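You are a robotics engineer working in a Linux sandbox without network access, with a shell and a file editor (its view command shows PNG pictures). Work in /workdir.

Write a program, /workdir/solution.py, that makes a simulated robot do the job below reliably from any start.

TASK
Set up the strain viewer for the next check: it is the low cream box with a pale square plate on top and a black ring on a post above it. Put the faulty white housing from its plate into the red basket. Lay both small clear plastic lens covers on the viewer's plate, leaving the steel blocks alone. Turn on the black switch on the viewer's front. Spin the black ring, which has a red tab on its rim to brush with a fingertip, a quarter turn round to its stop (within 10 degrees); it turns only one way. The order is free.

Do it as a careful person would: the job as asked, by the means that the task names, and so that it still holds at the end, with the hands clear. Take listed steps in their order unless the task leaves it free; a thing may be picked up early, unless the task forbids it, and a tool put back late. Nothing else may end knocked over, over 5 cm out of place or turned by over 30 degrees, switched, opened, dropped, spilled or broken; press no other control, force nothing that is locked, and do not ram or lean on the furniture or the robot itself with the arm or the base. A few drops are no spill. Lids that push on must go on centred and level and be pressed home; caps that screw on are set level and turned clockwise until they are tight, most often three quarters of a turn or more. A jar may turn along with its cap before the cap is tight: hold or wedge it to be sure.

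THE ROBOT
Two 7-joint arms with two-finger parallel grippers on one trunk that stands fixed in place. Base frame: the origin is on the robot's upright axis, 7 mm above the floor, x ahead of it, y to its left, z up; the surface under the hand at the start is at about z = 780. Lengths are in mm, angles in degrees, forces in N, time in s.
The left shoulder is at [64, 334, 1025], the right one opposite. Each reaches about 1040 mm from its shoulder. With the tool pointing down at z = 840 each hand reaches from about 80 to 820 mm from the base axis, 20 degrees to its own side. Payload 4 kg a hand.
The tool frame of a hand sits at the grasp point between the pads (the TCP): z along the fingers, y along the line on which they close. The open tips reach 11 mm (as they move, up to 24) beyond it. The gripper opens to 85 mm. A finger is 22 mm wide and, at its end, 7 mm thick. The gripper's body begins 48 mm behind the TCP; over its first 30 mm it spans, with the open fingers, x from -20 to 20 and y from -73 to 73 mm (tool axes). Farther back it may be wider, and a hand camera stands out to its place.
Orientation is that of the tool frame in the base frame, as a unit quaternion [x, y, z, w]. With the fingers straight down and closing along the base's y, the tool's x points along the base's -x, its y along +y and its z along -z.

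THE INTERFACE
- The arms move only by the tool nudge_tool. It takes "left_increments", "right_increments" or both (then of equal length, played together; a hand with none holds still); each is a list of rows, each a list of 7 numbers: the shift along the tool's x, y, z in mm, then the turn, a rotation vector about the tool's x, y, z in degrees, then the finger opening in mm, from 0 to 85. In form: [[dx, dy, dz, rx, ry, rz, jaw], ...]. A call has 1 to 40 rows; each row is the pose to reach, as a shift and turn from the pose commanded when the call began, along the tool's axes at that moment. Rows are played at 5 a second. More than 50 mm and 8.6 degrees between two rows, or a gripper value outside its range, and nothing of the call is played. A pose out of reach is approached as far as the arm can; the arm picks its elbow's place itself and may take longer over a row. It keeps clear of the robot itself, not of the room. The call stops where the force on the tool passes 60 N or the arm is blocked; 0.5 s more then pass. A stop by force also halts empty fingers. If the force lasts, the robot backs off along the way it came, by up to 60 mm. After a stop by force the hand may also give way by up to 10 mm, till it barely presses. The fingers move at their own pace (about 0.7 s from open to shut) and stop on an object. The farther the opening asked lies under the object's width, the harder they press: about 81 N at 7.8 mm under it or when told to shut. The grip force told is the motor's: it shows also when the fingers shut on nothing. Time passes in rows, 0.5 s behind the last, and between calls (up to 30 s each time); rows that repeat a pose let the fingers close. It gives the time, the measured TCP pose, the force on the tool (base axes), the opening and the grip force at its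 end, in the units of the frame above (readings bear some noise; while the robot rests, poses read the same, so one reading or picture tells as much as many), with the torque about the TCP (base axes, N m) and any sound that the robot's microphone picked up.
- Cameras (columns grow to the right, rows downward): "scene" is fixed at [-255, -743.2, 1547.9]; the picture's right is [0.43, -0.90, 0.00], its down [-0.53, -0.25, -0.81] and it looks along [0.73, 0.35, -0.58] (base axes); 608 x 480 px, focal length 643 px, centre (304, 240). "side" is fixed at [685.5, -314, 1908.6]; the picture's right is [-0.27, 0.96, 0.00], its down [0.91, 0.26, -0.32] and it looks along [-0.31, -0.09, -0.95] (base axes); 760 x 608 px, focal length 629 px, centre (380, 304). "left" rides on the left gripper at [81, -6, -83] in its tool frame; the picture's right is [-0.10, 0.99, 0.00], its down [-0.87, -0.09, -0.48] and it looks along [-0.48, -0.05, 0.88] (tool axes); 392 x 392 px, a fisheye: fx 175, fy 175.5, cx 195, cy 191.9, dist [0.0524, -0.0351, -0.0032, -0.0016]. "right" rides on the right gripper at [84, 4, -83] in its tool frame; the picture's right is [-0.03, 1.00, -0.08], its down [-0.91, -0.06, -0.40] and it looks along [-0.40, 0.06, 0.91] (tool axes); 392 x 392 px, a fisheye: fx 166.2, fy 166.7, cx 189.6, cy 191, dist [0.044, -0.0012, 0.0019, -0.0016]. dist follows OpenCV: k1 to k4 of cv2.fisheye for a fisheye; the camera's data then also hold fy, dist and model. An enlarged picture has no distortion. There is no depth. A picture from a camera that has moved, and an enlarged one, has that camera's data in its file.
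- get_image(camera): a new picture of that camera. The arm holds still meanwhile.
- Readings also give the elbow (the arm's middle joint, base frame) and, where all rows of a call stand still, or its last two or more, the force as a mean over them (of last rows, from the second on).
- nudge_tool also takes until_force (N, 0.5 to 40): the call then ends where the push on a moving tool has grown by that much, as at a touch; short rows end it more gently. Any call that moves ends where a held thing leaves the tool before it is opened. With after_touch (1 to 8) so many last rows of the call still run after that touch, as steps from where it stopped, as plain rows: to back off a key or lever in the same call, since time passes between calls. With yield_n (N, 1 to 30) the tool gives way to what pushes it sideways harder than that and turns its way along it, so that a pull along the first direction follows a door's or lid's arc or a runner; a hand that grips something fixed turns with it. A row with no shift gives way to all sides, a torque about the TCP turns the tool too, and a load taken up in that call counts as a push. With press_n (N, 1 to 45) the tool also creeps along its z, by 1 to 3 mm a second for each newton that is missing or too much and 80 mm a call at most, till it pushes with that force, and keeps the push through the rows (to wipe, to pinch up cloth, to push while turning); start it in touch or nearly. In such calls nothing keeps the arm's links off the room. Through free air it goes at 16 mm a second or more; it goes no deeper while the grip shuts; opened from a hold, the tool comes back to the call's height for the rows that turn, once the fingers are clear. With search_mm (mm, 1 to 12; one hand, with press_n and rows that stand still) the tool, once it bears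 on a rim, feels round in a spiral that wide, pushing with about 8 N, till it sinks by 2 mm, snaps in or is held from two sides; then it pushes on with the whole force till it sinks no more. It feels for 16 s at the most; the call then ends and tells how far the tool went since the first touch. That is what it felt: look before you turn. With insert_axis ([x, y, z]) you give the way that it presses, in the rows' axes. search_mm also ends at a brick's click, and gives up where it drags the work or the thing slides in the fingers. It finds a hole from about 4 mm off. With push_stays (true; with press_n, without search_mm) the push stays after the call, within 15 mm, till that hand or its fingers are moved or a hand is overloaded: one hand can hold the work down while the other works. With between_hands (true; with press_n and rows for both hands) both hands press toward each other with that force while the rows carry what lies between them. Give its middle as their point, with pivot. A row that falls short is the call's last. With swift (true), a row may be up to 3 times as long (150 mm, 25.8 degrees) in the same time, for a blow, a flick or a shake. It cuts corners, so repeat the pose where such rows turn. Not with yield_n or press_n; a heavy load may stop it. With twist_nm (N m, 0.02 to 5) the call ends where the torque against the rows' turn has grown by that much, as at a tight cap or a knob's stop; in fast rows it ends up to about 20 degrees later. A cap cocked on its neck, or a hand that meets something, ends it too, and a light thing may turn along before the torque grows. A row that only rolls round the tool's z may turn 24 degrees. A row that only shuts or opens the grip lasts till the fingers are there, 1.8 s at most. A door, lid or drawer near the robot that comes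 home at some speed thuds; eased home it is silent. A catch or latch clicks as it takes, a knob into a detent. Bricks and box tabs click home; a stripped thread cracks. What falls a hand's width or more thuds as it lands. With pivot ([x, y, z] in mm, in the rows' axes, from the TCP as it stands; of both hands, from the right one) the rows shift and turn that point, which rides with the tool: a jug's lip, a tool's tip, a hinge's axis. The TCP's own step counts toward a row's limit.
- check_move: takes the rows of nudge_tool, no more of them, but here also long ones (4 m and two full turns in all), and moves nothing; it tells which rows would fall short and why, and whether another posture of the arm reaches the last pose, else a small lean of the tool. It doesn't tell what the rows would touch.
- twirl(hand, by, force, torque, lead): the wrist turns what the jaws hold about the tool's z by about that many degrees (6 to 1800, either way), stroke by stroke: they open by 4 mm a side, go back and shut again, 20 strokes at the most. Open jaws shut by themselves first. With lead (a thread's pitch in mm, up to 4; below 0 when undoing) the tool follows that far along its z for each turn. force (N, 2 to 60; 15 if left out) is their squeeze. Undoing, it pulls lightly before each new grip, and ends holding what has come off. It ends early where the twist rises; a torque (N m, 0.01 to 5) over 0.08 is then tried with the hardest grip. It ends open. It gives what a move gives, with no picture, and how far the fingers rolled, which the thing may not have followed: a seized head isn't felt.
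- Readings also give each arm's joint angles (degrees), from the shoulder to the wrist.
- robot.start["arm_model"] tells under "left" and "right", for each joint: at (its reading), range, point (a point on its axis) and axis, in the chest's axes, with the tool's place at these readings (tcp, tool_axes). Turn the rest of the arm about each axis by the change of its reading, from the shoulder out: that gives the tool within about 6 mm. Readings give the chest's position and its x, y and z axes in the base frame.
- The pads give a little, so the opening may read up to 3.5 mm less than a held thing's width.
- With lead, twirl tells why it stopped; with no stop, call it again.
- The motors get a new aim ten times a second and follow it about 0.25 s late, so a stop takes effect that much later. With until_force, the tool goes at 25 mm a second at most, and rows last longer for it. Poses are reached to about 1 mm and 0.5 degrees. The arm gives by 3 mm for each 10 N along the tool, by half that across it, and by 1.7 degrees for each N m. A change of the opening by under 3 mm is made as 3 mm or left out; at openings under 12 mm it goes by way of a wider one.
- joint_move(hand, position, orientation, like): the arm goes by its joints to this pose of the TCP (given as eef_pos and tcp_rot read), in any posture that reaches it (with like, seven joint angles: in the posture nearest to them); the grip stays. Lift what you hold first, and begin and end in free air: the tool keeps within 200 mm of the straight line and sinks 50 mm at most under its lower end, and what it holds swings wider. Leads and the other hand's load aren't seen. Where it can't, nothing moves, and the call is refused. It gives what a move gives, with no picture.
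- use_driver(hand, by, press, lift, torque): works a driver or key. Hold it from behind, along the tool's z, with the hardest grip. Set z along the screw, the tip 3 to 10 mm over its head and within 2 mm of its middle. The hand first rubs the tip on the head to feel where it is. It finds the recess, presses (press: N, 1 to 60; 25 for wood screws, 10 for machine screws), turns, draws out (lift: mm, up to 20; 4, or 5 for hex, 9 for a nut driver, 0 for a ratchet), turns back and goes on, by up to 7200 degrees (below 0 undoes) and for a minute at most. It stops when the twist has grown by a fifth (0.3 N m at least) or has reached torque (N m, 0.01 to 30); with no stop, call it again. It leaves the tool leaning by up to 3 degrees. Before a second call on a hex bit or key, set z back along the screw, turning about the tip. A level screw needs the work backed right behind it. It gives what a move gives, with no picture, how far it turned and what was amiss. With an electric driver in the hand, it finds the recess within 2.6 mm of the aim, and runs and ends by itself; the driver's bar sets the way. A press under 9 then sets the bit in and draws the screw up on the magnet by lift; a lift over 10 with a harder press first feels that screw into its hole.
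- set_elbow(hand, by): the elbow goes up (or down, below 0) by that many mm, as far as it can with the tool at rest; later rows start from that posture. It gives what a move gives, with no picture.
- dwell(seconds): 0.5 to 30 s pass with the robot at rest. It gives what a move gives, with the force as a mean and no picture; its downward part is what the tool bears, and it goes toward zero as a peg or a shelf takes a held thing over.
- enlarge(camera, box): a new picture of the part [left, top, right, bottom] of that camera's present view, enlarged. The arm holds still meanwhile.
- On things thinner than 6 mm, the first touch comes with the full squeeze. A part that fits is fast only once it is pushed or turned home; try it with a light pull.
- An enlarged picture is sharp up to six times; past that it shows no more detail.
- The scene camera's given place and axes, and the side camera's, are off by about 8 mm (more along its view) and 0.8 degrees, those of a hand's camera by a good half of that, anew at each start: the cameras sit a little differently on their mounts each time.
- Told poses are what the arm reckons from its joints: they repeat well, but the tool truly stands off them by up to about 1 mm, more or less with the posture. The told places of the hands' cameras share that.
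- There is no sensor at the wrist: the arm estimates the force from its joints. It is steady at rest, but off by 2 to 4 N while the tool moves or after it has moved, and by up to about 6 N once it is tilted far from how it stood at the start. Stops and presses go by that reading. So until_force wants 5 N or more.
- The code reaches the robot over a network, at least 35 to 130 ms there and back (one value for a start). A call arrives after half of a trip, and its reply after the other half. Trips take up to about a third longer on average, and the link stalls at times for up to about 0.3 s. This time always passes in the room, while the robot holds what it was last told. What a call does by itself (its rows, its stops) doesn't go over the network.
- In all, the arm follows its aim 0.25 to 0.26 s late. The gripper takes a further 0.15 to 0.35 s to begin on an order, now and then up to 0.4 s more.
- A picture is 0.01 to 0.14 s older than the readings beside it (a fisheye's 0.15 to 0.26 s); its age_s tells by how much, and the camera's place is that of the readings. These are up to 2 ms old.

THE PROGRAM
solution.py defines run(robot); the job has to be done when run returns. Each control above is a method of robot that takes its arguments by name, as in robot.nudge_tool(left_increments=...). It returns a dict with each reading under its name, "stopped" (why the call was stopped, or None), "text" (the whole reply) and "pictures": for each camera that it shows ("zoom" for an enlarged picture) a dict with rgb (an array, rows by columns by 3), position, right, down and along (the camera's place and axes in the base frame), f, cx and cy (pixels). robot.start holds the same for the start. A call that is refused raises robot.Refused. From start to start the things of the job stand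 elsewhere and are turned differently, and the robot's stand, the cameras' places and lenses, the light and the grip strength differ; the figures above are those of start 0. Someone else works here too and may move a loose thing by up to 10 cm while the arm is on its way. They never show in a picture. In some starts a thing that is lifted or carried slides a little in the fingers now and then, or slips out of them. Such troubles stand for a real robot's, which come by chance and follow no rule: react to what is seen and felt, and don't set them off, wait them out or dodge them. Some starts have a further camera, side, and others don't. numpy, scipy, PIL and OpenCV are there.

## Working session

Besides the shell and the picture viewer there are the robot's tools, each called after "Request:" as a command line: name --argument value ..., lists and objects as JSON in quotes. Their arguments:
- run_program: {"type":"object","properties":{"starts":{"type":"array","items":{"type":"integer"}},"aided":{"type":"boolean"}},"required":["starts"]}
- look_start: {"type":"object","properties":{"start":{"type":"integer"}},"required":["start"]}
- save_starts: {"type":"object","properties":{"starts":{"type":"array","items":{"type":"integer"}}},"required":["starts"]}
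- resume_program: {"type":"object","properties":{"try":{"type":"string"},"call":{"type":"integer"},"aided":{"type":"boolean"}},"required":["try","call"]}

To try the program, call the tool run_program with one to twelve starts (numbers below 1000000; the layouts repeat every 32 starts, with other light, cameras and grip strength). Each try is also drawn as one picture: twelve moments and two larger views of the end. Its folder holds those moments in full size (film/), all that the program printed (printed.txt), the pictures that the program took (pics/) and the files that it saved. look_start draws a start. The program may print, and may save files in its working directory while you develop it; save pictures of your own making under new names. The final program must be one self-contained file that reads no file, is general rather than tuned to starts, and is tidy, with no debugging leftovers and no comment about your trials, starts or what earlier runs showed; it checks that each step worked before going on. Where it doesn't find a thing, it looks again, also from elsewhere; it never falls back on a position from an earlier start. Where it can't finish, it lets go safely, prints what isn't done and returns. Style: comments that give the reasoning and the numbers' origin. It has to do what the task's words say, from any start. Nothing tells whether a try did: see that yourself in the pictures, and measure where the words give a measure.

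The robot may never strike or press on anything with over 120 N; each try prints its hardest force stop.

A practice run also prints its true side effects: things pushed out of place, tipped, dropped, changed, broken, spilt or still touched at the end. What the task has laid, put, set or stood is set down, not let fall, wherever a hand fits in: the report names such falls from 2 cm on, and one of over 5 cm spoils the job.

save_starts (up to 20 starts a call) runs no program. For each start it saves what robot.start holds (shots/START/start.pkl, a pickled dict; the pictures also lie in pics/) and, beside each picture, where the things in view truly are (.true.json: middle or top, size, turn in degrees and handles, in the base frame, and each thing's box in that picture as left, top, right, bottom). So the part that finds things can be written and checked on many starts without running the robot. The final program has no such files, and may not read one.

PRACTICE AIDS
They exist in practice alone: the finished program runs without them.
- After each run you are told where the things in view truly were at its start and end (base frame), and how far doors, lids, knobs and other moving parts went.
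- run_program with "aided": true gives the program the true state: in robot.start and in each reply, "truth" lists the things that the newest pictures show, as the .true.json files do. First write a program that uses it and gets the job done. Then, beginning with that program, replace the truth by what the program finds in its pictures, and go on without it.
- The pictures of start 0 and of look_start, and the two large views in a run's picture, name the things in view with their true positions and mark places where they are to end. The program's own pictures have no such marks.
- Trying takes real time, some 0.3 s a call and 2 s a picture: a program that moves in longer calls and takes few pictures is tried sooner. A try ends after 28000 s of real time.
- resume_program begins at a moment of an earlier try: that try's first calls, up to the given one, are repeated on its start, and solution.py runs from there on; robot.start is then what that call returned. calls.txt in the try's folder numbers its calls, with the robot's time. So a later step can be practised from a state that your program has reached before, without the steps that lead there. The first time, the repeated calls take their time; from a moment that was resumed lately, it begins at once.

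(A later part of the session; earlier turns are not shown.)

Request:
run_program --starts '[64,65,66,67,68,69,70,71,75,76,77,79]'

```text
start 64: the program ran to its end; ended at 425 s after 248 calls; force stops 0; side effects: none; picture: runs/015_start64/film.png
truly, at the start (base frame, mm): faulty housing middle [436.0, -486.0, 878.0], turned 85.0 degrees; reject basket middle [495.0, -230.0, 809.0], turned 141.0 degrees; sample lens cover middle [592.0, -719.0, 788.0], turned -80.0 degrees; strain viewer stage top [497.0, -538.0, 868.0], turned -93.0 degrees; dull lens cover middle [719.0, -381.0, 788.0], turned 10.0 degrees; strain viewer switch middle [389.0, -533.0, 830.0], turned to 0.0 degrees (shut 0.0, open 90.0); strain viewer filter ring middle [490.0, -538.0, 1052.0], turned to 0.0 degrees (shut 0.0, open 90.0); thickness gauge plunger middle [508.0, -11.0, 1022.0], slid to -0.0 (shut 0.0, open 43.0); light booth light selector middle [539.0, 305.0, 1211.0], turned to 0.0 degrees (shut 0.0, open 120.0)
truly, at the end (base frame, mm): 
truly, parts that move: strain viewer switch turns from 0 (shut) to 90 (open) degrees: 0 at the start, 0 to 0 on the way, 0 at the end; strain viewer filter ring turns from 0 (shut) to 90 (open) degrees: 0 at the start, 0 to 0 on the way, 0 at the end; thickness gauge plunger slides from 0 (shut) to 43 (open) mm: -0 at the start, -0 to -0 on the way, -0 at the end; light booth light selector turns from 0 (shut) to 120 (open) degrees: 0 at the start, 0 to 0 on the way, 0 at the end; test bench third drawer slides from 0 (shut) to 330 (open) mm: 0 at the start, 0 to 0 on the way, 0 at the end
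Trying again: the hand met something on its way to the housing.
Trying again: the arm was stopped on its way (stopped (right hand): the held thing left the tool; the commanded pose is now the measured one).
The strain viewer is set up.

start 65: the program ran to its end; ended at 376 s after 261 calls; force stops 0; side effects: none; picture: runs/015_start65/film.png
truly, at the start (base frame, mm): faulty housing middle [661.0, -589.0, 993.0], turned -99.0 degrees; reject basket middle [485.0, -177.0, 917.0], turned 176.0 degrees; sample lens cover middle [536.0, -799.0, 893.0], turned 21.0 degrees; strain viewer stage top [595.0, -549.0, 983.0], turned -88.0 degrees; dull lens cover middle [533.0, -329.0, 893.0], turned -60.0 degrees; strain viewer switch middle [473.0, -554.0, 940.0], turned to 0.0 degrees (shut 0.0, open 90.0); strain viewer filter ring middle [587.0, -549.0, 1190.0], turned to 0.0 degrees (shut 0.0, open 90.0); colour record sheet middle [397.0, 554.0, 885.0], its own corners [[307.0, 656.0, 884.0], [337.0, 432.0, 884.0], [486.0, 452.0, 884.0], [457.0, 676.0, 884.0]], 100% lying open; thickness gauge plunger middle [551.0, 43.0, 1156.0], slid to -0.0 (shut 0.0, open 49.0)
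truly, at the end (base frame, mm): faulty housing middle [484.0, -174.0, 898.0], turned 96.0 degrees; reject basket middle [485.0, -177.0, 917.0], turned 176.0 degrees; sample lens cover middle [566.0, -581.0, 992.0], turned 32.0 degrees; strain viewer stage top [595.0, -549.0, 983.0], turned -88.0 degrees; dull lens cover middle [562.0, -519.0, 992.0], turned -148.0 degrees; strain viewer switch middle [473.0, -554.0, 940.0], turned to 90.0 degrees (shut 0.0, open 90.0); strain viewer filter ring middle [590.0, -552.0, 1190.0], turned to 90.0 degrees (shut 0.0, open 90.0); colour record sheet middle [397.0, 554.0, 885.0], its own corners [[307.0, 656.0, 884.0], [337.0, 432.0, 884.0], [486.0, 452.0, 884.0], [457.0, 676.0, 884.0]], 100% lying open; thickness gauge plunger middle [551.0, 43.0, 1156.0], slid to -0.0 (shut 0.0, open 49.0)
truly, parts that move: strain viewer switch turns from 0 (shut) to 90 (open) degrees: 0 at the start, 0 to 90 on the way, 90 at the end; strain viewer filter ring turns from 0 (shut) to 90 (open) degrees: 0 at the start, 0 to 90 on the way, 90 at the end; thickness gauge plunger slides from 0 (shut) to 49 (open) mm: -0 at the start, -0 to -0 on the way, -0 at the end; test bench third drawer slides from 0 (shut) to 371 (open) mm: 0 at the start, 0 to 0 on the way, 0 at the end
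Trying again: the housing isn't seen where it was.
The strain viewer is set up.

start 66: the program ran to its end; ended at 372 s after 261 calls; force stops 0; side effects: none; picture: runs/015_start66/film.png
truly, at the start (base frame, mm): faulty housing middle [556.0, -522.0, 977.0], turned -149.0 degrees; reject basket middle [435.0, -216.0, 901.0], turned -8.0 degrees; sample lens cover middle [308.0, -772.0, 878.0], turned -54.0 degrees; strain viewer stage top [509.0, -572.0, 966.0], turned -92.0 degrees; dull lens cover middle [891.0, -401.0, 878.0], turned -144.0 degrees; strain viewer switch middle [389.0, -567.0, 924.0], turned to 0.0 degrees (shut 0.0, open 90.0); strain viewer filter ring middle [501.0, -571.0, 1170.0], turned to 0.0 degrees (shut 0.0, open 90.0); light booth light selector middle [545.0, 360.0, 1346.0], turned to 0.0 degrees (shut 0.0, open 120.0); colour record sheet middle [406.0, 524.0, 870.0], its own corners [[327.0, 632.0, 869.0], [337.0, 410.0, 869.0], [485.0, 417.0, 869.0], [475.0, 639.0, 869.0]], 100% lying open; thickness gauge plunger middle [515.0, 11.0, 1137.0], slid to -0.0 (shut 0.0, open 48.0)
truly, at the end (base frame, mm): faulty housing middle [430.0, -225.0, 883.0], turned -89.0 degrees; reject basket middle [435.0, -216.0, 901.0], turned -8.0 degrees; sample lens cover middle [542.0, -544.0, 975.0], turned -92.0 degrees; strain viewer stage top [509.0, -572.0, 966.0], turned -92.0 degrees; dull lens cover middle [477.0, -600.0, 975.0], turned -147.0 degrees; strain viewer switch middle [389.0, -567.0, 924.0], turned to 90.0 degrees (shut 0.0, open 90.0); strain viewer filter ring middle [504.0, -574.0, 1170.0], turned to 90.0 degrees (shut 0.0, open 90.0); light booth light selector middle [545.0, 360.0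, 1346.0], turned to 0.0 degrees (shut 0.0, open 120.0); colour record sheet middle [406.0, 524.0, 870.0], its own corners [[327.0, 632.0, 869.0], [337.0, 410.0, 869.0], [485.0, 417.0, 869.0], [475.0, 639.0, 869.0]], 100% lying open; thickness gauge plunger middle [515.0, 11.0, 1137.0], slid to -0.0 (shut 0.0, open 48.0)
truly, parts that move: strain viewer switch turns from 0 (shut) to 90 (open) degrees: 0 at the start, 0 to 90 on the way, 90 at the end; strain viewer filter ring turns from 0 (shut) to 90 (open) degrees: 0 at the start, 0 to 90 on the way, 90 at the end; light booth light selector turns from 0 (shut) to 120 (open) degrees: 0 at the start, 0 to 0 on the way, 0 at the end; thickness gauge plunger slides from 0 (shut) to 48 (open) mm: -0 at the start, -0 to -0 on the way, -0 at the end; test bench third drawer slides from 0 (shut) to 365 (open) mm: 0 at the start, 0 to 0 on the way, 0 at the end
Trying again: the housing isn't seen where it was.
The strain viewer is set up.

start 67: the program ran to its end; ended at 862 s after 554 calls; force stops 0; side effects: short shot was dropped, not set down; faulty housing was let fall 19 cm into its place; picture: runs/015_start67/film.png
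truly, at the start (base frame, mm): faulty housing middle [499.0, -473.0, 948.0], turned -49.0 degrees; reject basket middle [859.0, -626.0, 874.0], turned -175.0 degrees; sample lens cover middle [671.0, -264.0, 851.0], turned 17.0 degrees; strain viewer stage top [567.0, -481.0, 938.0], turned 135.0 degrees; dull lens cover middle [397.0, -626.0, 851.0], turned -111.0 degrees; strain viewer switch middle [650.0, -398.0, 896.0], turned to 0.0 degrees (shut 0.0, open 90.0); strain viewer filter ring middle [572.0, -475.0, 1136.0], turned to 0.0 degrees (shut 0.0, open 90.0); force test stand down button middle [525.0, 520.0, 924.0], slid to -0.0 (shut 0.0, open 4.0); force test stand crosshead middle [469.0, 701.0, 1176.0], slid to 0.0 (shut 0.0, open 114.0)
truly, at the end (base frame, mm): faulty housing middle [673.0, -350.0, 853.0], turned 176.0 degrees; reject basket middle [859.0, -626.0, 874.0], turned -175.0 degrees; sample lens cover middle [569.0, -438.0, 946.0], turned -60.0 degrees; strain viewer stage top [567.0, -481.0, 938.0], turned 135.0 degrees; dull lens cover middle [526.0, -480.0, 946.0], turned 165.0 degrees; strain viewer switch middle [650.0, -398.0, 896.0], turned to 90.0 degrees (shut 0.0, open 90.0); strain viewer filter ring middle [569.0, -475.0, 1136.0], turned to 90.0 degrees (shut 0.0, open 90.0); force test stand down button middle [525.0, 520.0, 924.0], slid to -0.0 (shut 0.0, open 4.0); force test stand crosshead middle [469.0, 701.0, 1176.0], slid to 0.0 (shut 0.0, open 114.0)
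truly, parts that move: strain viewer switch turns from 0 (shut) to 90 (open) degrees: 0 at the start, 0 to 90 on the way, 90 at the end; strain viewer filter ring turns from 0 (shut) to 90 (open) degrees: 0 at the start, 0 to 90 on the way, 90 at the end; force test stand down button slides from 0 (shut) to 4 (open) mm: -0 at the start, -0 to -0 on the way, -0 at the end; force test stand crosshead slides from 0 (shut) to 114 (open) mm: 0 at the start, 0 to 0 on the way, 0 at the end; test bench third drawer slides from 0 (shut) to 356 (open) mm: 0 at the start, 0 to 0 on the way, 0 at the end; thickness gauge plunger slides from 0 (shut) to 46 (open) mm: -0 at the start, -0 to -0 on the way, -0 at the end
Trying again: the arm was stopped on its way (stopped (right hand): the held thing left the tool; the commanded pose is now the measured one).
Trying again: the housing isn't seen where it was.
Could not put the faulty housing into the basket: the housing didn't get there in eight tries.
Could not put the faulty housing into the basket: the housing didn't get there in eight tries.
Not done: put the faulty housing into the basket.

start 68: the program ran to its end; ended at 394 s after 249 calls; force stops 0; side effects: none; picture: runs/015_start68/film.png
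truly, at the start (base frame, mm): faulty housing middle [539.0, -435.0, 964.0], turned 16.0 degrees; reject basket middle [316.0, -64.0, 890.0], turned 111.0 degrees; sample lens cover middle [561.0, -668.0, 866.0], turned -132.0 degrees; strain viewer stage top [510.0, -489.0, 954.0], turned -88.0 degrees; dull lens cover middle [727.0, -273.0, 866.0], turned 48.0 degrees; strain viewer switch middle [392.0, -494.0, 912.0], turned to 0.0 degrees (shut 0.0, open 90.0); strain viewer filter ring middle [502.0, -489.0, 1154.0], turned to 0.0 degrees (shut 0.0, open 90.0); light booth light selector middle [472.0, 428.0, 1327.0], turned to 0.0 degrees (shut 0.0, open 120.0); thickness gauge plunger middle [470.0, 83.0, 1122.0], slid to -0.0 (shut 0.0, open 47.0); colour record sheet middle [322.0, 578.0, 858.0], its own corners [[236.0, 678.0, 858.0], [263.0, 460.0, 858.0], [408.0, 479.0, 858.0], [381.0, 696.0, 858.0]], 100% lying open; duster middle [722.0, -98.0, 859.0], its own corners [[804.0, -2.0, 859.0], [630.0, -15.0, 859.0], [642.0, -189.0, 859.0], [816.0, -176.0, 859.0]], 100% lying open; test bench third drawer middle [421.0, -482.0, 726.0], slid to 0.0 (shut 0.0, open 359.0)
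truly, at the end (base frame, mm): faulty housing middle [277.0, -26.0, 872.0], turned 141.0 degrees; reject basket middle [316.0, -64.0, 890.0], turned 111.0 degrees; sample lens cover middle [480.0, -520.0, 962.0], turned -118.0 degrees; strain viewer stage top [510.0, -489.0, 954.0], turned -88.0 degrees; dull lens cover middle [539.0, -458.0, 962.0], turned 2.0 degrees; strain viewer switch middle [392.0, -494.0, 912.0], turned to 90.0 degrees (shut 0.0, open 90.0); strain viewer filter ring middle [505.0, -492.0, 1154.0], turned to 90.0 degrees (shut 0.0, open 90.0); light booth light selector middle [472.0, 428.0, 1327.0], turned to 0.0 degrees (shut 0.0, open 120.0); thickness gauge plunger middle [470.0, 83.0, 1122.0], slid to -0.0 (shut 0.0, open 47.0); colour record sheet middle [322.0, 578.0, 858.0], its own corners [[236.0, 678.0, 858.0], [263.0, 460.0, 858.0], [408.0, 479.0, 858.0], [381.0, 696.0, 858.0]], 100% lying open
truly, parts that move: strain viewer switch turns from 0 (shut) to 90 (open) degrees: 0 at the start, 0 to 90 on the way, 90 at the end; strain viewer filter ring turns from 0 (shut) to 90 (open) degrees: 0 at the start, 0 to 90 on the way, 90 at the end; light booth light selector turns from 0 (shut) to 120 (open) degrees: 0 at the start, 0 to 0 on the way, 0 at the end; thickness gauge plunger slides from 0 (shut) to 47 (open) mm: -0 at the start, -0 to -0 on the way, -0 at the end; test bench third drawer slides from 0 (shut) to 359 (open) mm: 0 at the start, 0 to 0 on the way, 0 at the end
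Trying again: the hand met something on its way to the lens cover.
The strain viewer is set up.

start 69: the program ran to its end; ended at 389 s after 236 calls; force stops 0; side effects: none; picture: runs/015_start69/film.png
truly, at the start (base frame, mm): faulty housing middle [583.0, -384.0, 869.0], turned -6.0 degrees; reject basket middle [398.0, -159.0, 801.0], turned 9.0 degrees; sample lens cover middle [443.0, -605.0, 780.0], turned 51.0 degrees; strain viewer stage top [529.0, -448.0, 860.0], turned -84.0 degrees; dull lens cover middle [877.0, -226.0, 780.0], turned -66.0 degrees; strain viewer switch middle [422.0, -460.0, 822.0], turned to 0.0 degrees (shut 0.0, open 90.0); strain viewer filter ring middle [522.0, -449.0, 1042.0], turned to 0.0 degrees (shut 0.0, open 90.0); thickness gauge plunger middle [456.0, 69.0, 1012.0], slid to -0.0 (shut 0.0, open 43.0)
truly, at the end (base frame, mm): faulty housing middle [396.0, -134.0, 785.0], turned 96.0 degrees; reject basket middle [398.0, -159.0, 801.0], turned 9.0 degrees; sample lens cover middle [504.0, -478.0, 867.0], turned 66.0 degrees; strain viewer stage top [529.0, -448.0, 860.0], turned -84.0 degrees; dull lens cover middle [554.0, -416.0, 867.0], turned -8.0 degrees; strain viewer switch middle [422.0, -460.0, 822.0], turned to 90.0 degrees (shut 0.0, open 90.0); strain viewer filter ring middle [525.0, -451.0, 1042.0], turned to 90.0 degrees (shut 0.0, open 90.0); colour record sheet middle [291.0, 510.0, 773.0], its own corners [[206.0, 595.0, 772.0], [245.0, 399.0, 772.0], [376.0, 425.0, 772.0], [337.0, 621.0, 772.0]], 100% lying open
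truly, parts that move: strain viewer switch turns from 0 (shut) to 90 (open) degrees: 0 at the start, 0 to 90 on the way, 90 at the end; strain viewer filter ring turns from 0 (shut) to 90 (open) degrees: 0 at the start, 0 to 90 on the way, 90 at the end; thickness gauge plunger slides from 0 (shut) to 43 (open) mm: -0 at the start, -0 to -0 on the way, -0 at the end; test bench third drawer slides from 0 (shut) to 327 (open) mm: 0 at the start, 0 to 0 on the way, 0 at the end
Trying again: the arm was stopped on its way (stopped (right hand): the held thing left the tool; the commanded pose is now the measured one).
The strain viewer is set up.

start 70: the program ran to its end; ended at 363 s after 285 calls; force stops 0; side effects: none; picture: runs/015_start70/film.png
truly, at the start (base frame, mm): faulty housing middle [721.0, -526.0, 967.0], turned -101.0 degrees; reject basket middle [496.0, -287.0, 892.0], turned 14.0 degrees; sample lens cover middle [480.0, -650.0, 868.0], turned 95.0 degrees; strain viewer stage top [669.0, -545.0, 957.0], turned -84.0 degrees; dull lens cover middle [782.0, -298.0, 868.0], turned -13.0 degrees; strain viewer switch middle [550.0, -558.0, 915.0], turned to 0.0 degrees (shut 0.0, open 90.0); strain viewer filter ring middle [661.0, -546.0, 1158.0], turned to 0.0 degrees (shut 0.0, open 90.0); colour record sheet middle [405.0, 515.0, 860.0], its own corners [[311.0, 609.0, 860.0], [354.0, 393.0, 860.0], [498.0, 421.0, 860.0], [455.0, 638.0, 860.0]], 100% lying open; thickness gauge plunger middle [588.0, 28.0, 1126.0], slid to -0.0 (shut 0.0, open 47.0)
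truly, at the end (base frame, mm): faulty housing middle [497.0, -291.0, 874.0], turned -70.0 degrees; reject basket middle [496.0, -287.0, 892.0], turned 14.0 degrees; sample lens cover middle [641.0, -579.0, 965.0], turned 114.0 degrees; strain viewer stage top [669.0, -545.0, 957.0], turned -84.0 degrees; dull lens cover middle [695.0, -511.0, 965.0], turned -9.0 degrees; strain viewer switch middle [550.0, -558.0, 915.0], turned to 90.0 degrees (shut 0.0, open 90.0); strain viewer filter ring middle [664.0, -548.0, 1158.0], turned to 90.0 degrees (shut 0.0, open 90.0); colour record sheet middle [405.0, 515.0, 860.0], its own corners [[311.0, 609.0, 860.0], [354.0, 393.0, 860.0], [498.0, 421.0, 860.0], [455.0, 638.0, 860.0]], 100% lying open; thickness gauge plunger middle [588.0, 28.0, 1126.0], slid to -0.0 (shut 0.0, open 47.0)
truly, parts that move: strain viewer switch turns from 0 (shut) to 90 (open) degrees: 0 at the start, 0 to 90 on the way, 90 at the end; strain viewer filter ring turns from 0 (shut) to 90 (open) degrees: 0 at the start, 0 to 90 on the way, 90 at the end; thickness gauge plunger slides from 0 (shut) to 47 (open) mm: -0 at the start, -0 to -0 on the way, -0 at the end; test bench third drawer slides from 0 (shut) to 362 (open) mm: 0 at the start, 0 to 0 on the way, 0 at the end
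Trying again: the fingers missed the lens cover.
The strain viewer is set up.

start 71: the program ran to its end; ended at 288 s after 174 calls; force stops 0; side effects: none; picture: runs/015_start71/film.png
truly, at the start (base frame, mm): faulty housing middle [686.0, -536.0, 877.0], turned 136.0 degrees; reject basket middle [594.0, -269.0, 809.0], turned 31.0 degrees; sample lens cover middle [693.0, -747.0, 787.0], turned 114.0 degrees; strain viewer stage top [643.0, -584.0, 868.0], turned -86.0 degrees; dull lens cover middle [825.0, -586.0, 787.0], turned 7.0 degrees; strain viewer switch middle [535.0, -592.0, 829.0], turned to 0.0 degrees (shut 0.0, open 90.0); strain viewer filter ring middle [636.0, -584.0, 1051.0], turned to 0.0 degrees (shut 0.0, open 90.0); thickness gauge plunger middle [587.0, -62.0, 1021.0], slid to -0.0 (shut 0.0, open 43.0); light booth light selector middle [577.0, 252.0, 1209.0], turned to 0.0 degrees (shut 0.0, open 120.0)
truly, at the end (base frame, mm): faulty housing middle [591.0, -274.0, 792.0], turned 147.0 degrees; reject basket middle [594.0, -269.0, 809.0], turned 31.0 degrees; sample lens cover middle [618.0, -614.0, 875.0], turned 139.0 degrees; strain viewer stage top [643.0, -584.0, 868.0], turned -86.0 degrees; dull lens cover middle [825.0, -586.0, 787.0], turned 7.0 degrees; strain viewer switch middle [535.0, -592.0, 829.0], turned to 90.0 degrees (shut 0.0, open 90.0); strain viewer filter ring middle [638.0, -586.0, 1051.0], turned to 90.0 degrees (shut 0.0, open 90.0); light booth light selector middle [577.0, 252.0, 1209.0], turned to 0.0 degrees (shut 0.0, open 120.0); colour record sheet middle [435.0, 385.0, 780.0], its own corners [[353.0, 473.0, 780.0], [385.0, 275.0, 780.0], [517.0, 297.0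, 780.0], [484.0, 494.0, 780.0]], 100% lying open
truly, parts that move: strain viewer switch turns from 0 (shut) to 90 (open) degrees: 0 at the start, 0 to 90 on the way, 90 at the end; strain viewer filter ring turns from 0 (shut) to 90 (open) degrees: 0 at the start, 0 to 90 on the way, 90 at the end; thickness gauge plunger slides from 0 (shut) to 43 (open) mm: -0 at the start, -0 to -0 on the way, -0 at the end; light booth light selector turns from 0 (shut) to 120 (open) degrees: 0 at the start, 0 to 0 on the way, 0 at the end; test bench third drawer slides from 0 (shut) to 328 (open) mm: 0 at the start, 0 to 0 on the way, 0 at the end
Could not lay the other lens cover on the plate: the hand can't get at the lens cover.
Could not lay the other lens cover on the plate: the hand can't get at the lens cover.
Not done: lay the other lens cover on the plate.

start 75: the program ran to its end; ended at 293 s after 181 calls; force stops 0; side effects: none; picture: runs/015_start75/film.png
truly, at the start (base frame, mm): faulty housing middle [512.0, -566.0, 877.0], turned 158.0 degrees; reject basket middle [398.0, -351.0, 809.0], turned 154.0 degrees; sample lens cover middle [339.0, -721.0, 788.0], turned 86.0 degrees; strain viewer stage top [518.0, -613.0, 868.0], turned -87.0 degrees; dull lens cover middle [801.0, -510.0, 788.0], turned -112.0 degrees; strain viewer switch middle [410.0, -618.0, 830.0], turned to 0.0 degrees (shut 0.0, open 90.0); strain viewer filter ring middle [510.0, -613.0, 1051.0], turned to 0.0 degrees (shut 0.0, open 90.0); thickness gauge plunger middle [477.0, -91.0, 1021.0], slid to -0.0 (shut 0.0, open 43.0); light booth light selector middle [476.0, 223.0, 1209.0], turned to 0.0 degrees (shut 0.0, open 120.0)
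truly, at the end (base frame, mm): faulty housing middle [398.0, -345.0, 793.0], turned -115.0 degrees; reject basket middle [398.0, -351.0, 809.0], turned 154.0 degrees; sample lens cover middle [492.0, -641.0, 876.0], turned 108.0 degrees; strain viewer stage top [518.0, -613.0, 868.0], turned -87.0 degrees; dull lens cover middle [543.0, -585.0, 876.0], turned 168.0 degrees; strain viewer switch middle [410.0, -618.0, 830.0], turned to 90.0 degrees (shut 0.0, open 90.0); strain viewer filter ring middle [513.0, -615.0, 1051.0], turned to 90.0 degrees (shut 0.0, open 90.0); colour chip middle [301.0, 729.0, 786.0], turned -84.0 degrees; colour chip middle [377.0, 733.0, 786.0], turned -90.0 degrees
truly, parts that move: strain viewer switch turns from 0 (shut) to 90 (open) degrees: 0 at the start, 0 to 90 on the way, 90 at the end; strain viewer filter ring turns from 0 (shut) to 90 (open) degrees: 0 at the start, 0 to 90 on the way, 90 at the end; thickness gauge plunger slides from 0 (shut) to 43 (open) mm: -0 at the start, -0 to -0 on the way, -0 at the end; light booth light selector turns from 0 (shut) to 120 (open) degrees: 0 at the start, 0 to 0 on the way, 0 at the end; test bench third drawer slides from 0 (shut) to 328 (open) mm: 0 at the start, 0 to 0 on the way, 0 at the end
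The strain viewer is set up.

start 76: the program ran to its end; ended at 289 s after 201 calls; force stops 0; side effects: none; picture: runs/015_start76/film.png
truly, at the start (base frame, mm): faulty housing middle [439.0, -612.0, 855.0], turned 172.0 degrees; reject basket middle [416.0, -371.0, 789.0], turned 10.0 degrees; sample lens cover middle [336.0, -785.0, 768.0], turned -53.0 degrees; strain viewer stage top [492.0, -637.0, 846.0], turned -96.0 degrees; dull lens cover middle [706.0, -528.0, 768.0], turned 72.0 degrees; strain viewer switch middle [388.0, -627.0, 809.0], turned to 0.0 degrees (shut 0.0, open 90.0); strain viewer filter ring middle [485.0, -636.0, 1024.0], turned to 0.0 degrees (shut 0.0, open 90.0); thickness gauge plunger middle [527.0, -127.0, 995.0], slid to -0.0 (shut 0.0, open 42.0); light booth light selector middle [571.0, 177.0, 1178.0], turned to 0.0 degrees (shut 0.0, open 120.0)
truly, at the end (base frame, mm): faulty housing middle [409.0, -379.0, 772.0], turned 101.0 degrees; reject basket middle [415.0, -371.0, 789.0], turned 10.0 degrees; sample lens cover middle [464.0, -659.0, 853.0], turned -51.0 degrees; strain viewer stage top [492.0, -637.0, 846.0], turned -96.0 degrees; dull lens cover middle [521.0, -612.0, 853.0], turned 55.0 degrees; strain viewer switch middle [388.0, -627.0, 809.0], turned to 90.0 degrees (shut 0.0, open 90.0); strain viewer filter ring middle [488.0, -639.0, 1024.0], turned to 90.0 degrees (shut 0.0, open 90.0); light booth light selector middle [571.0, 177.0, 1178.0], turned to 0.0 degrees (shut 0.0, open 120.0); colour record sheet middle [457.0, 328.0, 761.0], its own corners [[393.0, 426.0, 761.0], [391.0, 231.0, 761.0], [521.0, 230.0, 761.0], [523.0, 425.0, 761.0]], 100% lying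 open
truly, parts that move: strain viewer switch turns from 0 (shut) to 90 (open) degrees: 0 at the start, 0 to 90 on the way, 90 at the end; strain viewer filter ring turns from 0 (shut) to 90 (open) degrees: 0 at the start, 0 to 90 on the way, 90 at the end; thickness gauge plunger slides from 0 (shut) to 42 (open) mm: -0 at the start, -0 to -0 on the way, -0 at the end; light booth light selector turns from 0 (shut) to 120 (open) degrees: 0 at the start, 0 to 0 on the way, 0 at the end; test bench third drawer slides from 0 (shut) to 320 (open) mm: 0 at the start, 0 to 0 on the way, 0 at the end
The strain viewer is set up.

start 77: the program ran to its end; ended at 423 s after 283 calls; force stops 0; side effects: none; picture: runs/015_start77/film.png
truly, at the start (base frame, mm): faulty housing middle [547.0, -573.0, 878.0], turned -101.0 degrees; reject basket middle [431.0, -288.0, 809.0], turned 164.0 degrees; sample lens cover middle [329.0, -846.0, 788.0], turned -25.0 degrees; strain viewer stage top [512.0, -613.0, 868.0], turned -92.0 degrees; dull lens cover middle [759.0, -458.0, 788.0], turned -20.0 degrees; strain viewer switch middle [403.0, -608.0, 830.0], turned to 0.0 degrees (shut 0.0, open 90.0); strain viewer filter ring middle [504.0, -613.0, 1053.0], turned to 0.0 degrees (shut 0.0, open 90.0); thickness gauge plunger middle [517.0, -83.0, 1023.0], slid to -0.0 (shut 0.0, open 43.0); light booth light selector middle [544.0, 234.0, 1213.0], turned to 0.0 degrees (shut 0.0, open 120.0)
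truly, at the end (base frame, mm): faulty housing middle [439.0, -274.0, 792.0], turned 74.0 degrees; reject basket middle [431.0, -288.0, 809.0], turned 164.0 degrees; sample lens cover middle [539.0, -642.0, 876.0], turned 42.0 degrees; strain viewer stage top [512.0, -613.0, 868.0], turned -92.0 degrees; dull lens cover middle [484.0, -584.0, 876.0], turned -78.0 degrees; strain viewer switch middle [403.0, -608.0, 830.0], turned to 90.0 degrees (shut 0.0, open 90.0); strain viewer filter ring middle [507.0, -615.0, 1053.0], turned to 90.0 degrees (shut 0.0, open 90.0); light booth light selector middle [544.0, 234.0, 1213.0], turned to 0.0 degrees (shut 0.0, open 120.0); colour record sheet middle [418.0, 384.0, 780.0], its own corners [[346.0, 482.0, 780.0], [355.0, 280.0, 780.0], [490.0, 286.0, 780.0], [480.0, 488.0, 780.0]], 100% lying open
truly, parts that move: strain viewer switch turns from 0 (shut) to 90 (open) degrees: 0 at the start, 0 to 90 on the way, 90 at the end; strain viewer filter ring turns from 0 (shut) to 90 (open) degrees: 0 at the start, 0 to 90 on the way, 90 at the end; thickness gauge plunger slides from 0 (shut) to 43 (open) mm: -0 at the start, -0 to -0 on the way, -0 at the end; light booth light selector turns from 0 (shut) to 120 (open) degrees: 0 at the start, 0 to 0 on the way, 0 at the end; test bench third drawer slides from 0 (shut) to 332 (open) mm: 0 at the start, 0 to 0 on the way, 0 at the end
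Trying again: the fingers missed the lens cover.
The strain viewer is set up.

start 79: the program ran to its end; ended at 349 s after 206 calls; force stops 0; side effects: none; picture: runs/015_start79/film.png
truly, at the start (base frame, mm): faulty housing middle [302.0, -669.0, 997.0], turned 30.0 degrees; reject basket middle [349.0, -941.0, 920.0], turned 10.0 degrees; sample lens cover middle [162.0, -464.0, 896.0], turned 146.0 degrees; strain viewer stage top [278.0, -725.0, 986.0], turned 96.0 degrees; dull lens cover middle [54.0, -879.0, 896.0], turned 33.0 degrees; strain viewer switch middle [399.0, -713.0, 943.0], turned to 0.0 degrees (shut 0.0, open 90.0); strain viewer filter ring middle [286.0, -725.0, 1194.0], turned to 0.0 degrees (shut 0.0, open 90.0)
truly, at the end (base frame, mm): faulty housing middle [298.0, -969.0, 901.0], turned 40.0 degrees; reject basket middle [349.0, -941.0, 920.0], turned 10.0 degrees; sample lens cover middle [311.0, -753.0, 995.0], turned -144.0 degrees; strain viewer stage top [278.0, -725.0, 986.0], turned 96.0 degrees; dull lens cover middle [244.0, -698.0, 995.0], turned 36.0 degrees; strain viewer switch middle [399.0, -713.0, 943.0], turned to 90.0 degrees (shut 0.0, open 90.0); strain viewer filter ring middle [283.0, -722.0, 1194.0], turned to 90.0 degrees (shut 0.0, open 90.0)
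truly, parts that move: strain viewer switch turns from 0 (shut) to 90 (open) degrees: 0 at the start, 0 to 90 on the way, 90 at the end; strain viewer filter ring turns from 0 (shut) to 90 (open) degrees: 0 at the start, 0 to 90 on the way, 90 at the end; test bench third drawer slides from 0 (shut) to 372 (open) mm: 0 at the start, 0 to 0 on the way, 0 at the end; thickness gauge plunger slides from 0 (shut) to 49 (open) mm: -0 at the start, -0 to -0 on the way, -0 at the end; force test stand down button slides from 0 (shut) to 4 (open) mm: -0 at the start, -0 to -0 on the way, -0 at the end
The strain viewer is set up.
```

```bash
cd /workdir; ls; ls runs | tail -30; wc -l dev/src/*.py; cat dev/build.sh
```

```text
dev
pics
runs
shots
solution.py
start0
011_start5
012_start7
013_start15
013_start21
013_start22
013_start25
013_start27
013_start29
013_start32
013_start33
013_start37
013_start7
013_start8
013_start9
014_start40
014_start41
014_start42
014_start57
015_start64
015_start65
015_start66
015_start67
015_start68
015_start69
015_start70
015_start71
015_start75
015_start76
015_start77
015_start79
     9 dev/src/00_head.py
    93 dev/src/10_base.py
   152 dev/src/20_arm.py
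    73 dev/src/30_shapes.py
   110 dev/src/35_looks.py
   177 dev/src/40_plan.py
   118 dev/src/45_scene.py
   175 dev/src/50_strokes.py
    95 dev/src/55_body.py
   170 dev/src/60_camera.py
   175 dev/src/65_match.py
   135 dev/src/70_eyes.py
   446 dev/src/80_job.py
  1928 total
#!/bin/bash
cd /workdir/dev; cat src/*.py > lib.py; cat lib.py "$@" > ../solution.py
```

```bash
cd /workdir/dev; cat src/00_head.py src/10_base.py src/20_arm.py src/30_shapes.py
```

```text
"""Set up the strain viewer: the faulty housing goes into the red basket, both lens covers are laid on
the plate, the ring is brushed round to its stop and the switch is turned on.

The fixed camera finds the viewer roughly. The nearer arm's camera then measures it from several
sides, which also calibrates the cameras; the loose things are found by matching their outlines.
Every move is planned against a block model of the workplace, every approach stops at a touch,
and every step ends with a look at whether it has worked.
"""

import itertools
from collections import namedtuple
from functools import cached_property, partial

import cv2
import numpy as np
from scipy.ndimage import gaussian_filter1d
from scipy.sparse.csgraph import dijkstra
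from scipy.spatial import ConvexHull
from scipy.spatial.transform import Rotation

# ----------------------------------------------------------------------------------------------
# Geometry helpers. Lengths are in mm; a pose is a 4 x 4 matrix in the base frame.
# ----------------------------------------------------------------------------------------------

EX, EY, EZ = np.eye(3)


def unit(v):
    v = np.asarray(v, float)
    return v / (np.linalg.norm(v, axis=-1, keepdims=True) + 1e-12)


def spin(axis, degrees):
    return Rotation.from_rotvec(unit(axis) * np.radians(degrees)).as_matrix()


def heading(degrees):
    return np.array([np.cos(np.radians(degrees)), np.sin(np.radians(degrees)), 0.0])


def pose(axes, origin):
    out = np.zeros(np.shape(axes)[:-2] + (4, 4))
    out[..., :3, :3], out[..., :3, 3], out[..., 3, 3] = axes, origin, 1.0
    return out


def tool_pose(y, z, origin):
    """The tool with its fingers along z, closing along y."""
    return pose(np.column_stack([np.cross(y, z), y, z]), origin)


def told_pose(picture):
    return pose(np.column_stack([picture[k] for k in ("right", "down", "along")]), picture["position"])


def shifted(frame, by):
    return pose(frame[:3, :3], frame[:3, 3] + by)


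def apply(frame, points):
    return np.asarray(points, float) @ frame[:3, :3].T + frame[:3, 3]


def corners(low, high):
    return np.array(list(itertools.product(*zip(low, high))), float)


def degrees_apart(a, b):
    """The angle between two poses' axes."""
    return np.degrees(np.arccos(np.clip(((a[:3, :3] * b[:3, :3]).sum() - 1) / 2, -1, 1)))


class Place(namedtuple("Place", "x y z yaw scale pitch roll", defaults=(0.0, 0.0))):
    """Where a thing is: the middle of its foot, its turn (degrees) and its size against the model."""

    @property
    def foot(self):
        return np.array(self[:3])

    @property
    def axes(self):
        return Rotation.from_euler("ZYX", [self.yaw, self.pitch, self.roll], degrees=True).as_matrix()

    @property
    def level(self):
        """Its pose, without any pitch and roll."""
        return pose(spin(EZ, self.yaw), self.foot)

    def moved(self, by):
        return Place(*(self.foot + by), *self[3:])

    def to_base(self, points):
        return self.scale * np.asarray(points, float) @ self.axes.T + self.foot

    def to_model(self, points):
        return (np.asarray(points, float) - self.foot) @ self.axes / self.scale


class Trouble(Exception):
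    """A step didn't work; the message says why."""


# ----------------------------------------------------------------------------------------------
# The arm: kinematics from robot.start["arm_model"], and its outline as spheres.
# ----------------------------------------------------------------------------------------------

PAD_HALF = 11.0       # half of a finger's 22 mm
WIDE_OPEN = 85.0
# The whole hand and wrist in a few generous spheres: rows of x, y, z, radius in the tool frame.
HAND_BULK = np.array([(0, 0, -15, 65), (0, 0, -70, 75), (40, 0, -130, 80), (0, 0, -220, 50), (0, 0, -300, 65)], float)


def tip_reach(opening):
    """How far the tips stand beyond the TCP. The fingers swing on 57 mm links, which gives the
    stated 11 mm when open and 24 mm when shut."""
    return np.sqrt(57.15 ** 2 - (opening / 2 - 5.5) ** 2) - 32.5


def finger_spheres(opening):
    """The pads and their backing, true to size."""
    tip, y = tip_reach(opening), opening / 2
    one = [(x, y + 3.5, tip - back, 3.5) for x in (-8, 8) for back in (3, 12, 22, 33)]
    one += [(0, y + 3.5, tip - 3, 3.5)] + [(0, y + 7, tip - back, 7) for back in (11, 22, 33)]
    return np.vstack([one, np.array(one) * [1, -1, 1, 1]])


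def body_spheres(opening, camera):
    """The rest of the hand, read off pictures of it and made about 2 mm too large."""
    tip, y = tip_reach(opening), opening / 2
    outer, crank = np.array([y + 25, tip - 51]), np.array([56 + opening / 12, -63 - opening / 3.6])
    side = [(x, y + 7.5, tip - 46, 9) for x in (-8, 8)]                                   # knuckles
    side += [(x, *(outer + t * (crank - outer)), 10) for x in (-6, 6) for t in (0, 0.5, 1)]  # outer links
    side += [(0, y / 2 + 10, tip / 2 - 63, 20), (0, 22, -82, 22)]                         # palm
    side += [(*(26 * heading(a))[:2], -113, 15) for a in (22, 67, 113, 158)]              # the body's rim
    side += [(-46, 14, z, 11) for z in (-90, -112)]                 # box on the side away from the camera
    side += [(x, y, -151, 16) for x, y in ((42, 35), (62, 35), (62, 12))]    # white module behind the camera
    middle = [(0, 0, z, 40) for z in range(-130, -221, -18)] + [(-40, 0, -101, 16), (55, 0, -115, 12)]
    cube = apply(camera, list(itertools.product((-7, 7), (-7, 7), (-23, -9))))     # 26 mm, behind the lens
    return np.vstack([side, np.array(side) * [1, -1, 1, 1], middle, np.column_stack([cube, np.full(8, 9.5)])])


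class Arm:
    """Joint angles are in radians here; every method works on many postures at once."""

    def __init__(self, hand, start):
        model = start["arm_model"][hand]
        chest = pose(np.transpose(start["chest axes"]), start["chest position"])
        self.hand = hand
        self.at = np.radians(model["at"])
        self.low, self.high = np.radians(model["range"]).T
        self.points = apply(chest, model["point"])
        self.axes = unit(np.array(model["axis"]) @ chest[:3, :3].T)
        tool_axes = Rotation.from_matrix(np.transpose(model["tool_axes"])).as_matrix()
        self.tool = chest @ pose(tool_axes, model["tcp"])
        # With all joints at zero the arm stands straight up and its axes lie along z and y in turn.
        tool, points, axes = (a[0] for a in self.forward(np.zeros(7)))
        self.signs = np.sign(axes[:, 1] + axes[:, 2])
        self.zero_axes = tool[:3, :3]
        self.shoulder = np.array([*points[0, :2], points[1, 2]])
        self.upper, self.fore, self.wrist = np.diff([*points[1::2, 2], tool[2, 3]])
        self.camera = np.linalg.inv(self.read_pose(start)) @ told_pose(start["pictures"][hand])

    def read_pose(self, reading):
        axes = Rotation.from_quat(reading[self.hand + "_tcp_rot"]).as_matrix()
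        return pose(axes, reading[self.hand + "_eef_pos"])

    def read_joints(self, reading):
        return np.radians(reading[self.hand + "_joint angles"])

    def forward(self, q):
        """The tool's pose, and each joint's point and axis."""
        q = np.atleast_2d(q) - self.at
        points, axes = np.empty((2, len(q), 7, 3))
        turned, shift = np.tile(np.eye(3), (len(q), 1, 1)), np.zeros((len(q), 3))
        for i in range(7):
            points[:, i], axes[:, i] = turned @ self.points[i] + shift, turned @ self.axes[i]
            k, angle = np.cross(np.eye(3), self.axes[i]), q[:, i, None, None]
            turned = turned @ (np.eye(3) + np.sin(angle) * k + (1 - np.cos(angle)) * (k @ k))
            shift = points[:, i] - turned @ self.points[i]
        return pose(turned, shift) @ self.tool, points, axes

    def follow(self, q, goals, rounds=4):
        """The postures that reach the goals with the least joint motion, and whether they do.
        Turns are weighed by the hand's length, 300 mm."""
        for round_ in range(rounds + 1):
            tool, points, axes = self.forward(q)
            turn = np.cross(tool[:, :3, :3], goals[:, :3, :3], axis=1).sum(2) / 2
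            error = np.hstack([goals[:, :3, 3] - tool[:, :3, 3], 300 * turn])
            if round_ == rounds:
                return q, np.linalg.norm(error, axis=1) < 2.0
            effect = np.concatenate([np.cross(axes, tool[:, None, :3, 3] - points), 300 * axes], axis=2)
            normal = effect.transpose(0, 2, 1) @ effect + 25 * np.eye(6)
            q = q + np.clip((effect @ np.linalg.solve(normal, error[..., None]))[..., 0], -0.5, 0.5)

    def slack(self, q):
        """Degrees left to the nearest joint limit."""
        return np.degrees(np.minimum(q - self.low, self.high - q).min(-1))

    def wrist_offset(self, goals):
        return goals[..., :3, 3] - self.wrist * goals[..., :3, 2] - self.shoulder

    def may_reach(self, goals):
        """The elbow's limit of 145 degrees keeps the wrist some 245 mm from the shoulder."""
        distance = np.linalg.norm(self.wrist_offset(goals), axis=-1)
        return (distance > 250) & (distance < self.upper + self.fore - 3)

    def postures(self, goals):
        """All ways to reach each goal: the elbow swung round in steps, the shoulder and the wrist
        flipped or not. The closed form leaves out the links' small offsets; follow() adds them."""
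        swings = np.radians(np.arange(-90, 91, 22.5))
        index = np.repeat(np.arange(len(goals)), len(swings))
        swing = np.tile(swings, len(goals))[:, None]
        offset = self.wrist_offset(goals[index])
        distance, way = np.linalg.norm(offset, axis=1, keepdims=True), unit(offset)
        along = (distance ** 2 + self.upper ** 2 - self.fore ** 2) / (2 * distance)
        up = unit(EZ - way * way[:, 2:])
        out = np.cos(swing) * up + np.sin(swing) * np.cross(way, up)
        elbow = way * along + out * np.sqrt(np.maximum(self.upper ** 2 - along ** 2, 1))
        upper, fore = unit(elbow), unit(offset - elbow)
        hinge = unit(np.cross(upper, fore)) * self.signs[3]
        bend = np.arccos(np.clip((upper * fore).sum(1), -1, 1)) * self.signs[3]

        def ball_joint(m):
            angles = np.column_stack([np.arctan2(m[:, 1, 2], m[:, 0, 2]), np.arccos(np.clip(m[:, 2, 2], -1, 1)),
                                      np.arctan2(m[:, 2, 1], -m[:, 2, 0])])
            return angles, angles * [1, -1, 1] + [np.pi, 0, np.pi]

        shoulders = ball_joint(np.stack([np.cross(hinge, upper), hinge, upper], axis=2))
        to_fore = np.stack([np.cross(hinge, fore), hinge, fore], axis=1)
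        wrists = ball_joint(to_fore @ goals[index, :3, :3] @ self.zero_axes.T)
        q = np.vstack([np.column_stack([s, bend, w]) for s in shoulders for w in wrists]) * self.signs
        q, index = (q + np.pi) % (2 * np.pi) - np.pi, np.tile(index, 4)
        inside = self.slack(q) > 0
        return q[inside], index[inside]

    def link_spheres(self, tool, points, axes):
        """Centres and radii along the upper arm, the forearm and the wrist. The links are 90 mm
        thick, more at the hinges; the radii allow for an elbow that picks its own place."""
        shoulder, elbow, wrist = points[:, 1], points[:, 3], points[:, 5]
        spheres = [(shoulder + t * (elbow - shoulder), 62) for t in (0.2, 0.4, 0.6, 0.8)]
        spheres += [(elbow + side * axes[:, 3], 70) for side in (-30, 30)]
        spheres += [(elbow + t * (wrist - elbow), 60) for t in (0.22, 0.42, 0.62, 0.82)]
        spheres += [(wrist + side * axes[:, 5], 55) for side in (-25, 25)]
        spheres += [(wrist + ahead * tool[:, :3, 2], radius) for ahead, radius in ((35, 60), (65, 50))]
        return np.stack([s[0] for s in spheres], axis=1), np.array([s[1] for s in spheres], float)

    def outline(self, reading, hand=HAND_BULK):
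        """The whole arm as it stands, as rows of x, y, z, radius in the base frame."""
        hand = np.column_stack([apply(self.read_pose(reading), hand[:, :3]), hand[:, 3]])
        centres, radii = self.link_spheres(*self.forward(self.read_joints(reading)))
        column = [(*(self.shoulder - down * EZ), 65) for down in (0, 80, 160, 240)]
        return np.vstack([column, np.column_stack([centres[0], radii]), hand])


# ----------------------------------------------------------------------------------------------
# Shapes. They were measured on rectified pictures and are given at the workplace's middle size;
# the whole workplace is up to 8 percent larger or smaller, and that factor is found with the
# viewer. The viewer's frame: origin on the bench under the plate's middle, x from its front to
# its back, z up.
# ----------------------------------------------------------------------------------------------

BENCH_HEIGHT = 820.0
BENCH = (-260.0, -300.0, 470.0, 780.0)     # the top from its edges to the upstand and the light booth
FOOT_TOP, BOX_TOP, PLATE_TOP = 14.0, 90.0, 92.0
RING_MIDDLE = np.array([-5.0, 0.0, 283.0])
RING_TOP, TAB_TOP, TAB_ORBIT, TAB_RADIUS = 291.0, 325.0, 60.0, 7.2
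SWITCH_HUB = np.array([-108.0, 0.0, 52.0])  # where the paddle leaves its collar
PADDLE_THICKNESS = 10.0
BASKET_FLOOR = 4.0

# What the arm keeps off: name, lowest corner, highest corner and the radius of the upright edges.
# The viewer is bolted to the bench, so the other fixtures are given in its frame too.
FIXTURES = [
    ("bench", (-260, -300, -800), (490, 2500, 0), 0),
    ("box", (-100, -100, 0), (100, 100, PLATE_TOP), 0),
    ("foot", (-120, -120, 0), (160, 120, 17), 0),
    ("post", (115, -10, 0), (135, 10, 300), 10),
    ("post", (65, -12, 275), (135, 12, 290), 0),
    ("ring", (-72, -67, 275), (62, 67, RING_TOP), 67),
    ("switch", (-129, -14, 38), (-100, 14, 66), 0),
    ("lead", (100, -78, 28), (170, -64, 56), 0),
    ("lead", (170, -84, 16), (240, -68, 44), 0),
    ("lead", (240, -88, 0), (380, -70, 34), 0),
    ("lead", (380, -88, 0), (470, -70, 70), 0),
    ("gauge", (-100, 470, 0), (140, 630, 40), 0),
    ("gauge", (-55, 510, 0), (135, 590, 355), 0),
    ("steel blocks", (340, 440, 0), (450, 660, 35), 0),
    ("light booth", (-20, 780, 0), (470, 1500, 530), 0),
    ("upstand", (465, -305, 0), (600, 2500, 160), 0),
    ("window sill", (470, 200, 0), (600, 2500, 1500), 0),
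    ("wall", (545, -2500, -800), (900, 2500, 1500), 0),
    ("second bench", (-2500, -1500, -800), (-470, -470, 10), 0),
    ("second bench", (-2500, -1500, 0), (-520, -560, 700), 0),
]

# The robot's own stand in the base frame, 20 mm too large: beam, mast and head.
STAND = [
    ("stand", (-110, -490, 0), (195, 490, 760), 0),
    ("stand", (-90, -55, 740), (20, 55, 1500), 30),
    ("stand", (-160, -150, 1440), (100, 150, 1800), 30),
]


def tab_position(turn):
    """The tab points to the viewer's front at 0 and goes round anticlockwise, seen from above."""
    return RING_MIDDLE * [1, 1, 0] - TAB_ORBIT * heading(turn)


def tab_block(turn):
    x, y, _ = tab_position(turn)
    return [("tab", (x - 8, y - 8, RING_TOP), (x + 8, y + 8, TAB_TOP), 8)]


def solid_block(name, size):
    return [(name, size * [-0.5, -0.5, 0], size * [0.5, 0.5, 1], 5)]


def basket_blocks():
    """The walls flare from a floor of 190 x 130 to the rim; each is taken as three steps."""
    blocks = [("basket floor", (-95, -65, 0), (95, 65, BASKET_FLOOR), 0)]
    for low, high, inner, outer in ((0, 20, 0, 12), (20, 40, 5, 17), (40, 61, 10, 23)):
        x0, x1, y0, y1 = 95 + inner, 95 + outer, 65 + inner, 65 + outer
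        for a, b in (((x0, -y1), (x1, y1)), ((-x1, -y1), (-x0, y1)), ((-x1, y0), (x1, y1)), ((-x1, -y1), (x1, -y0))):
            blocks.append(("basket", (*a, low), (*b, high), 0))
    return blocks
```

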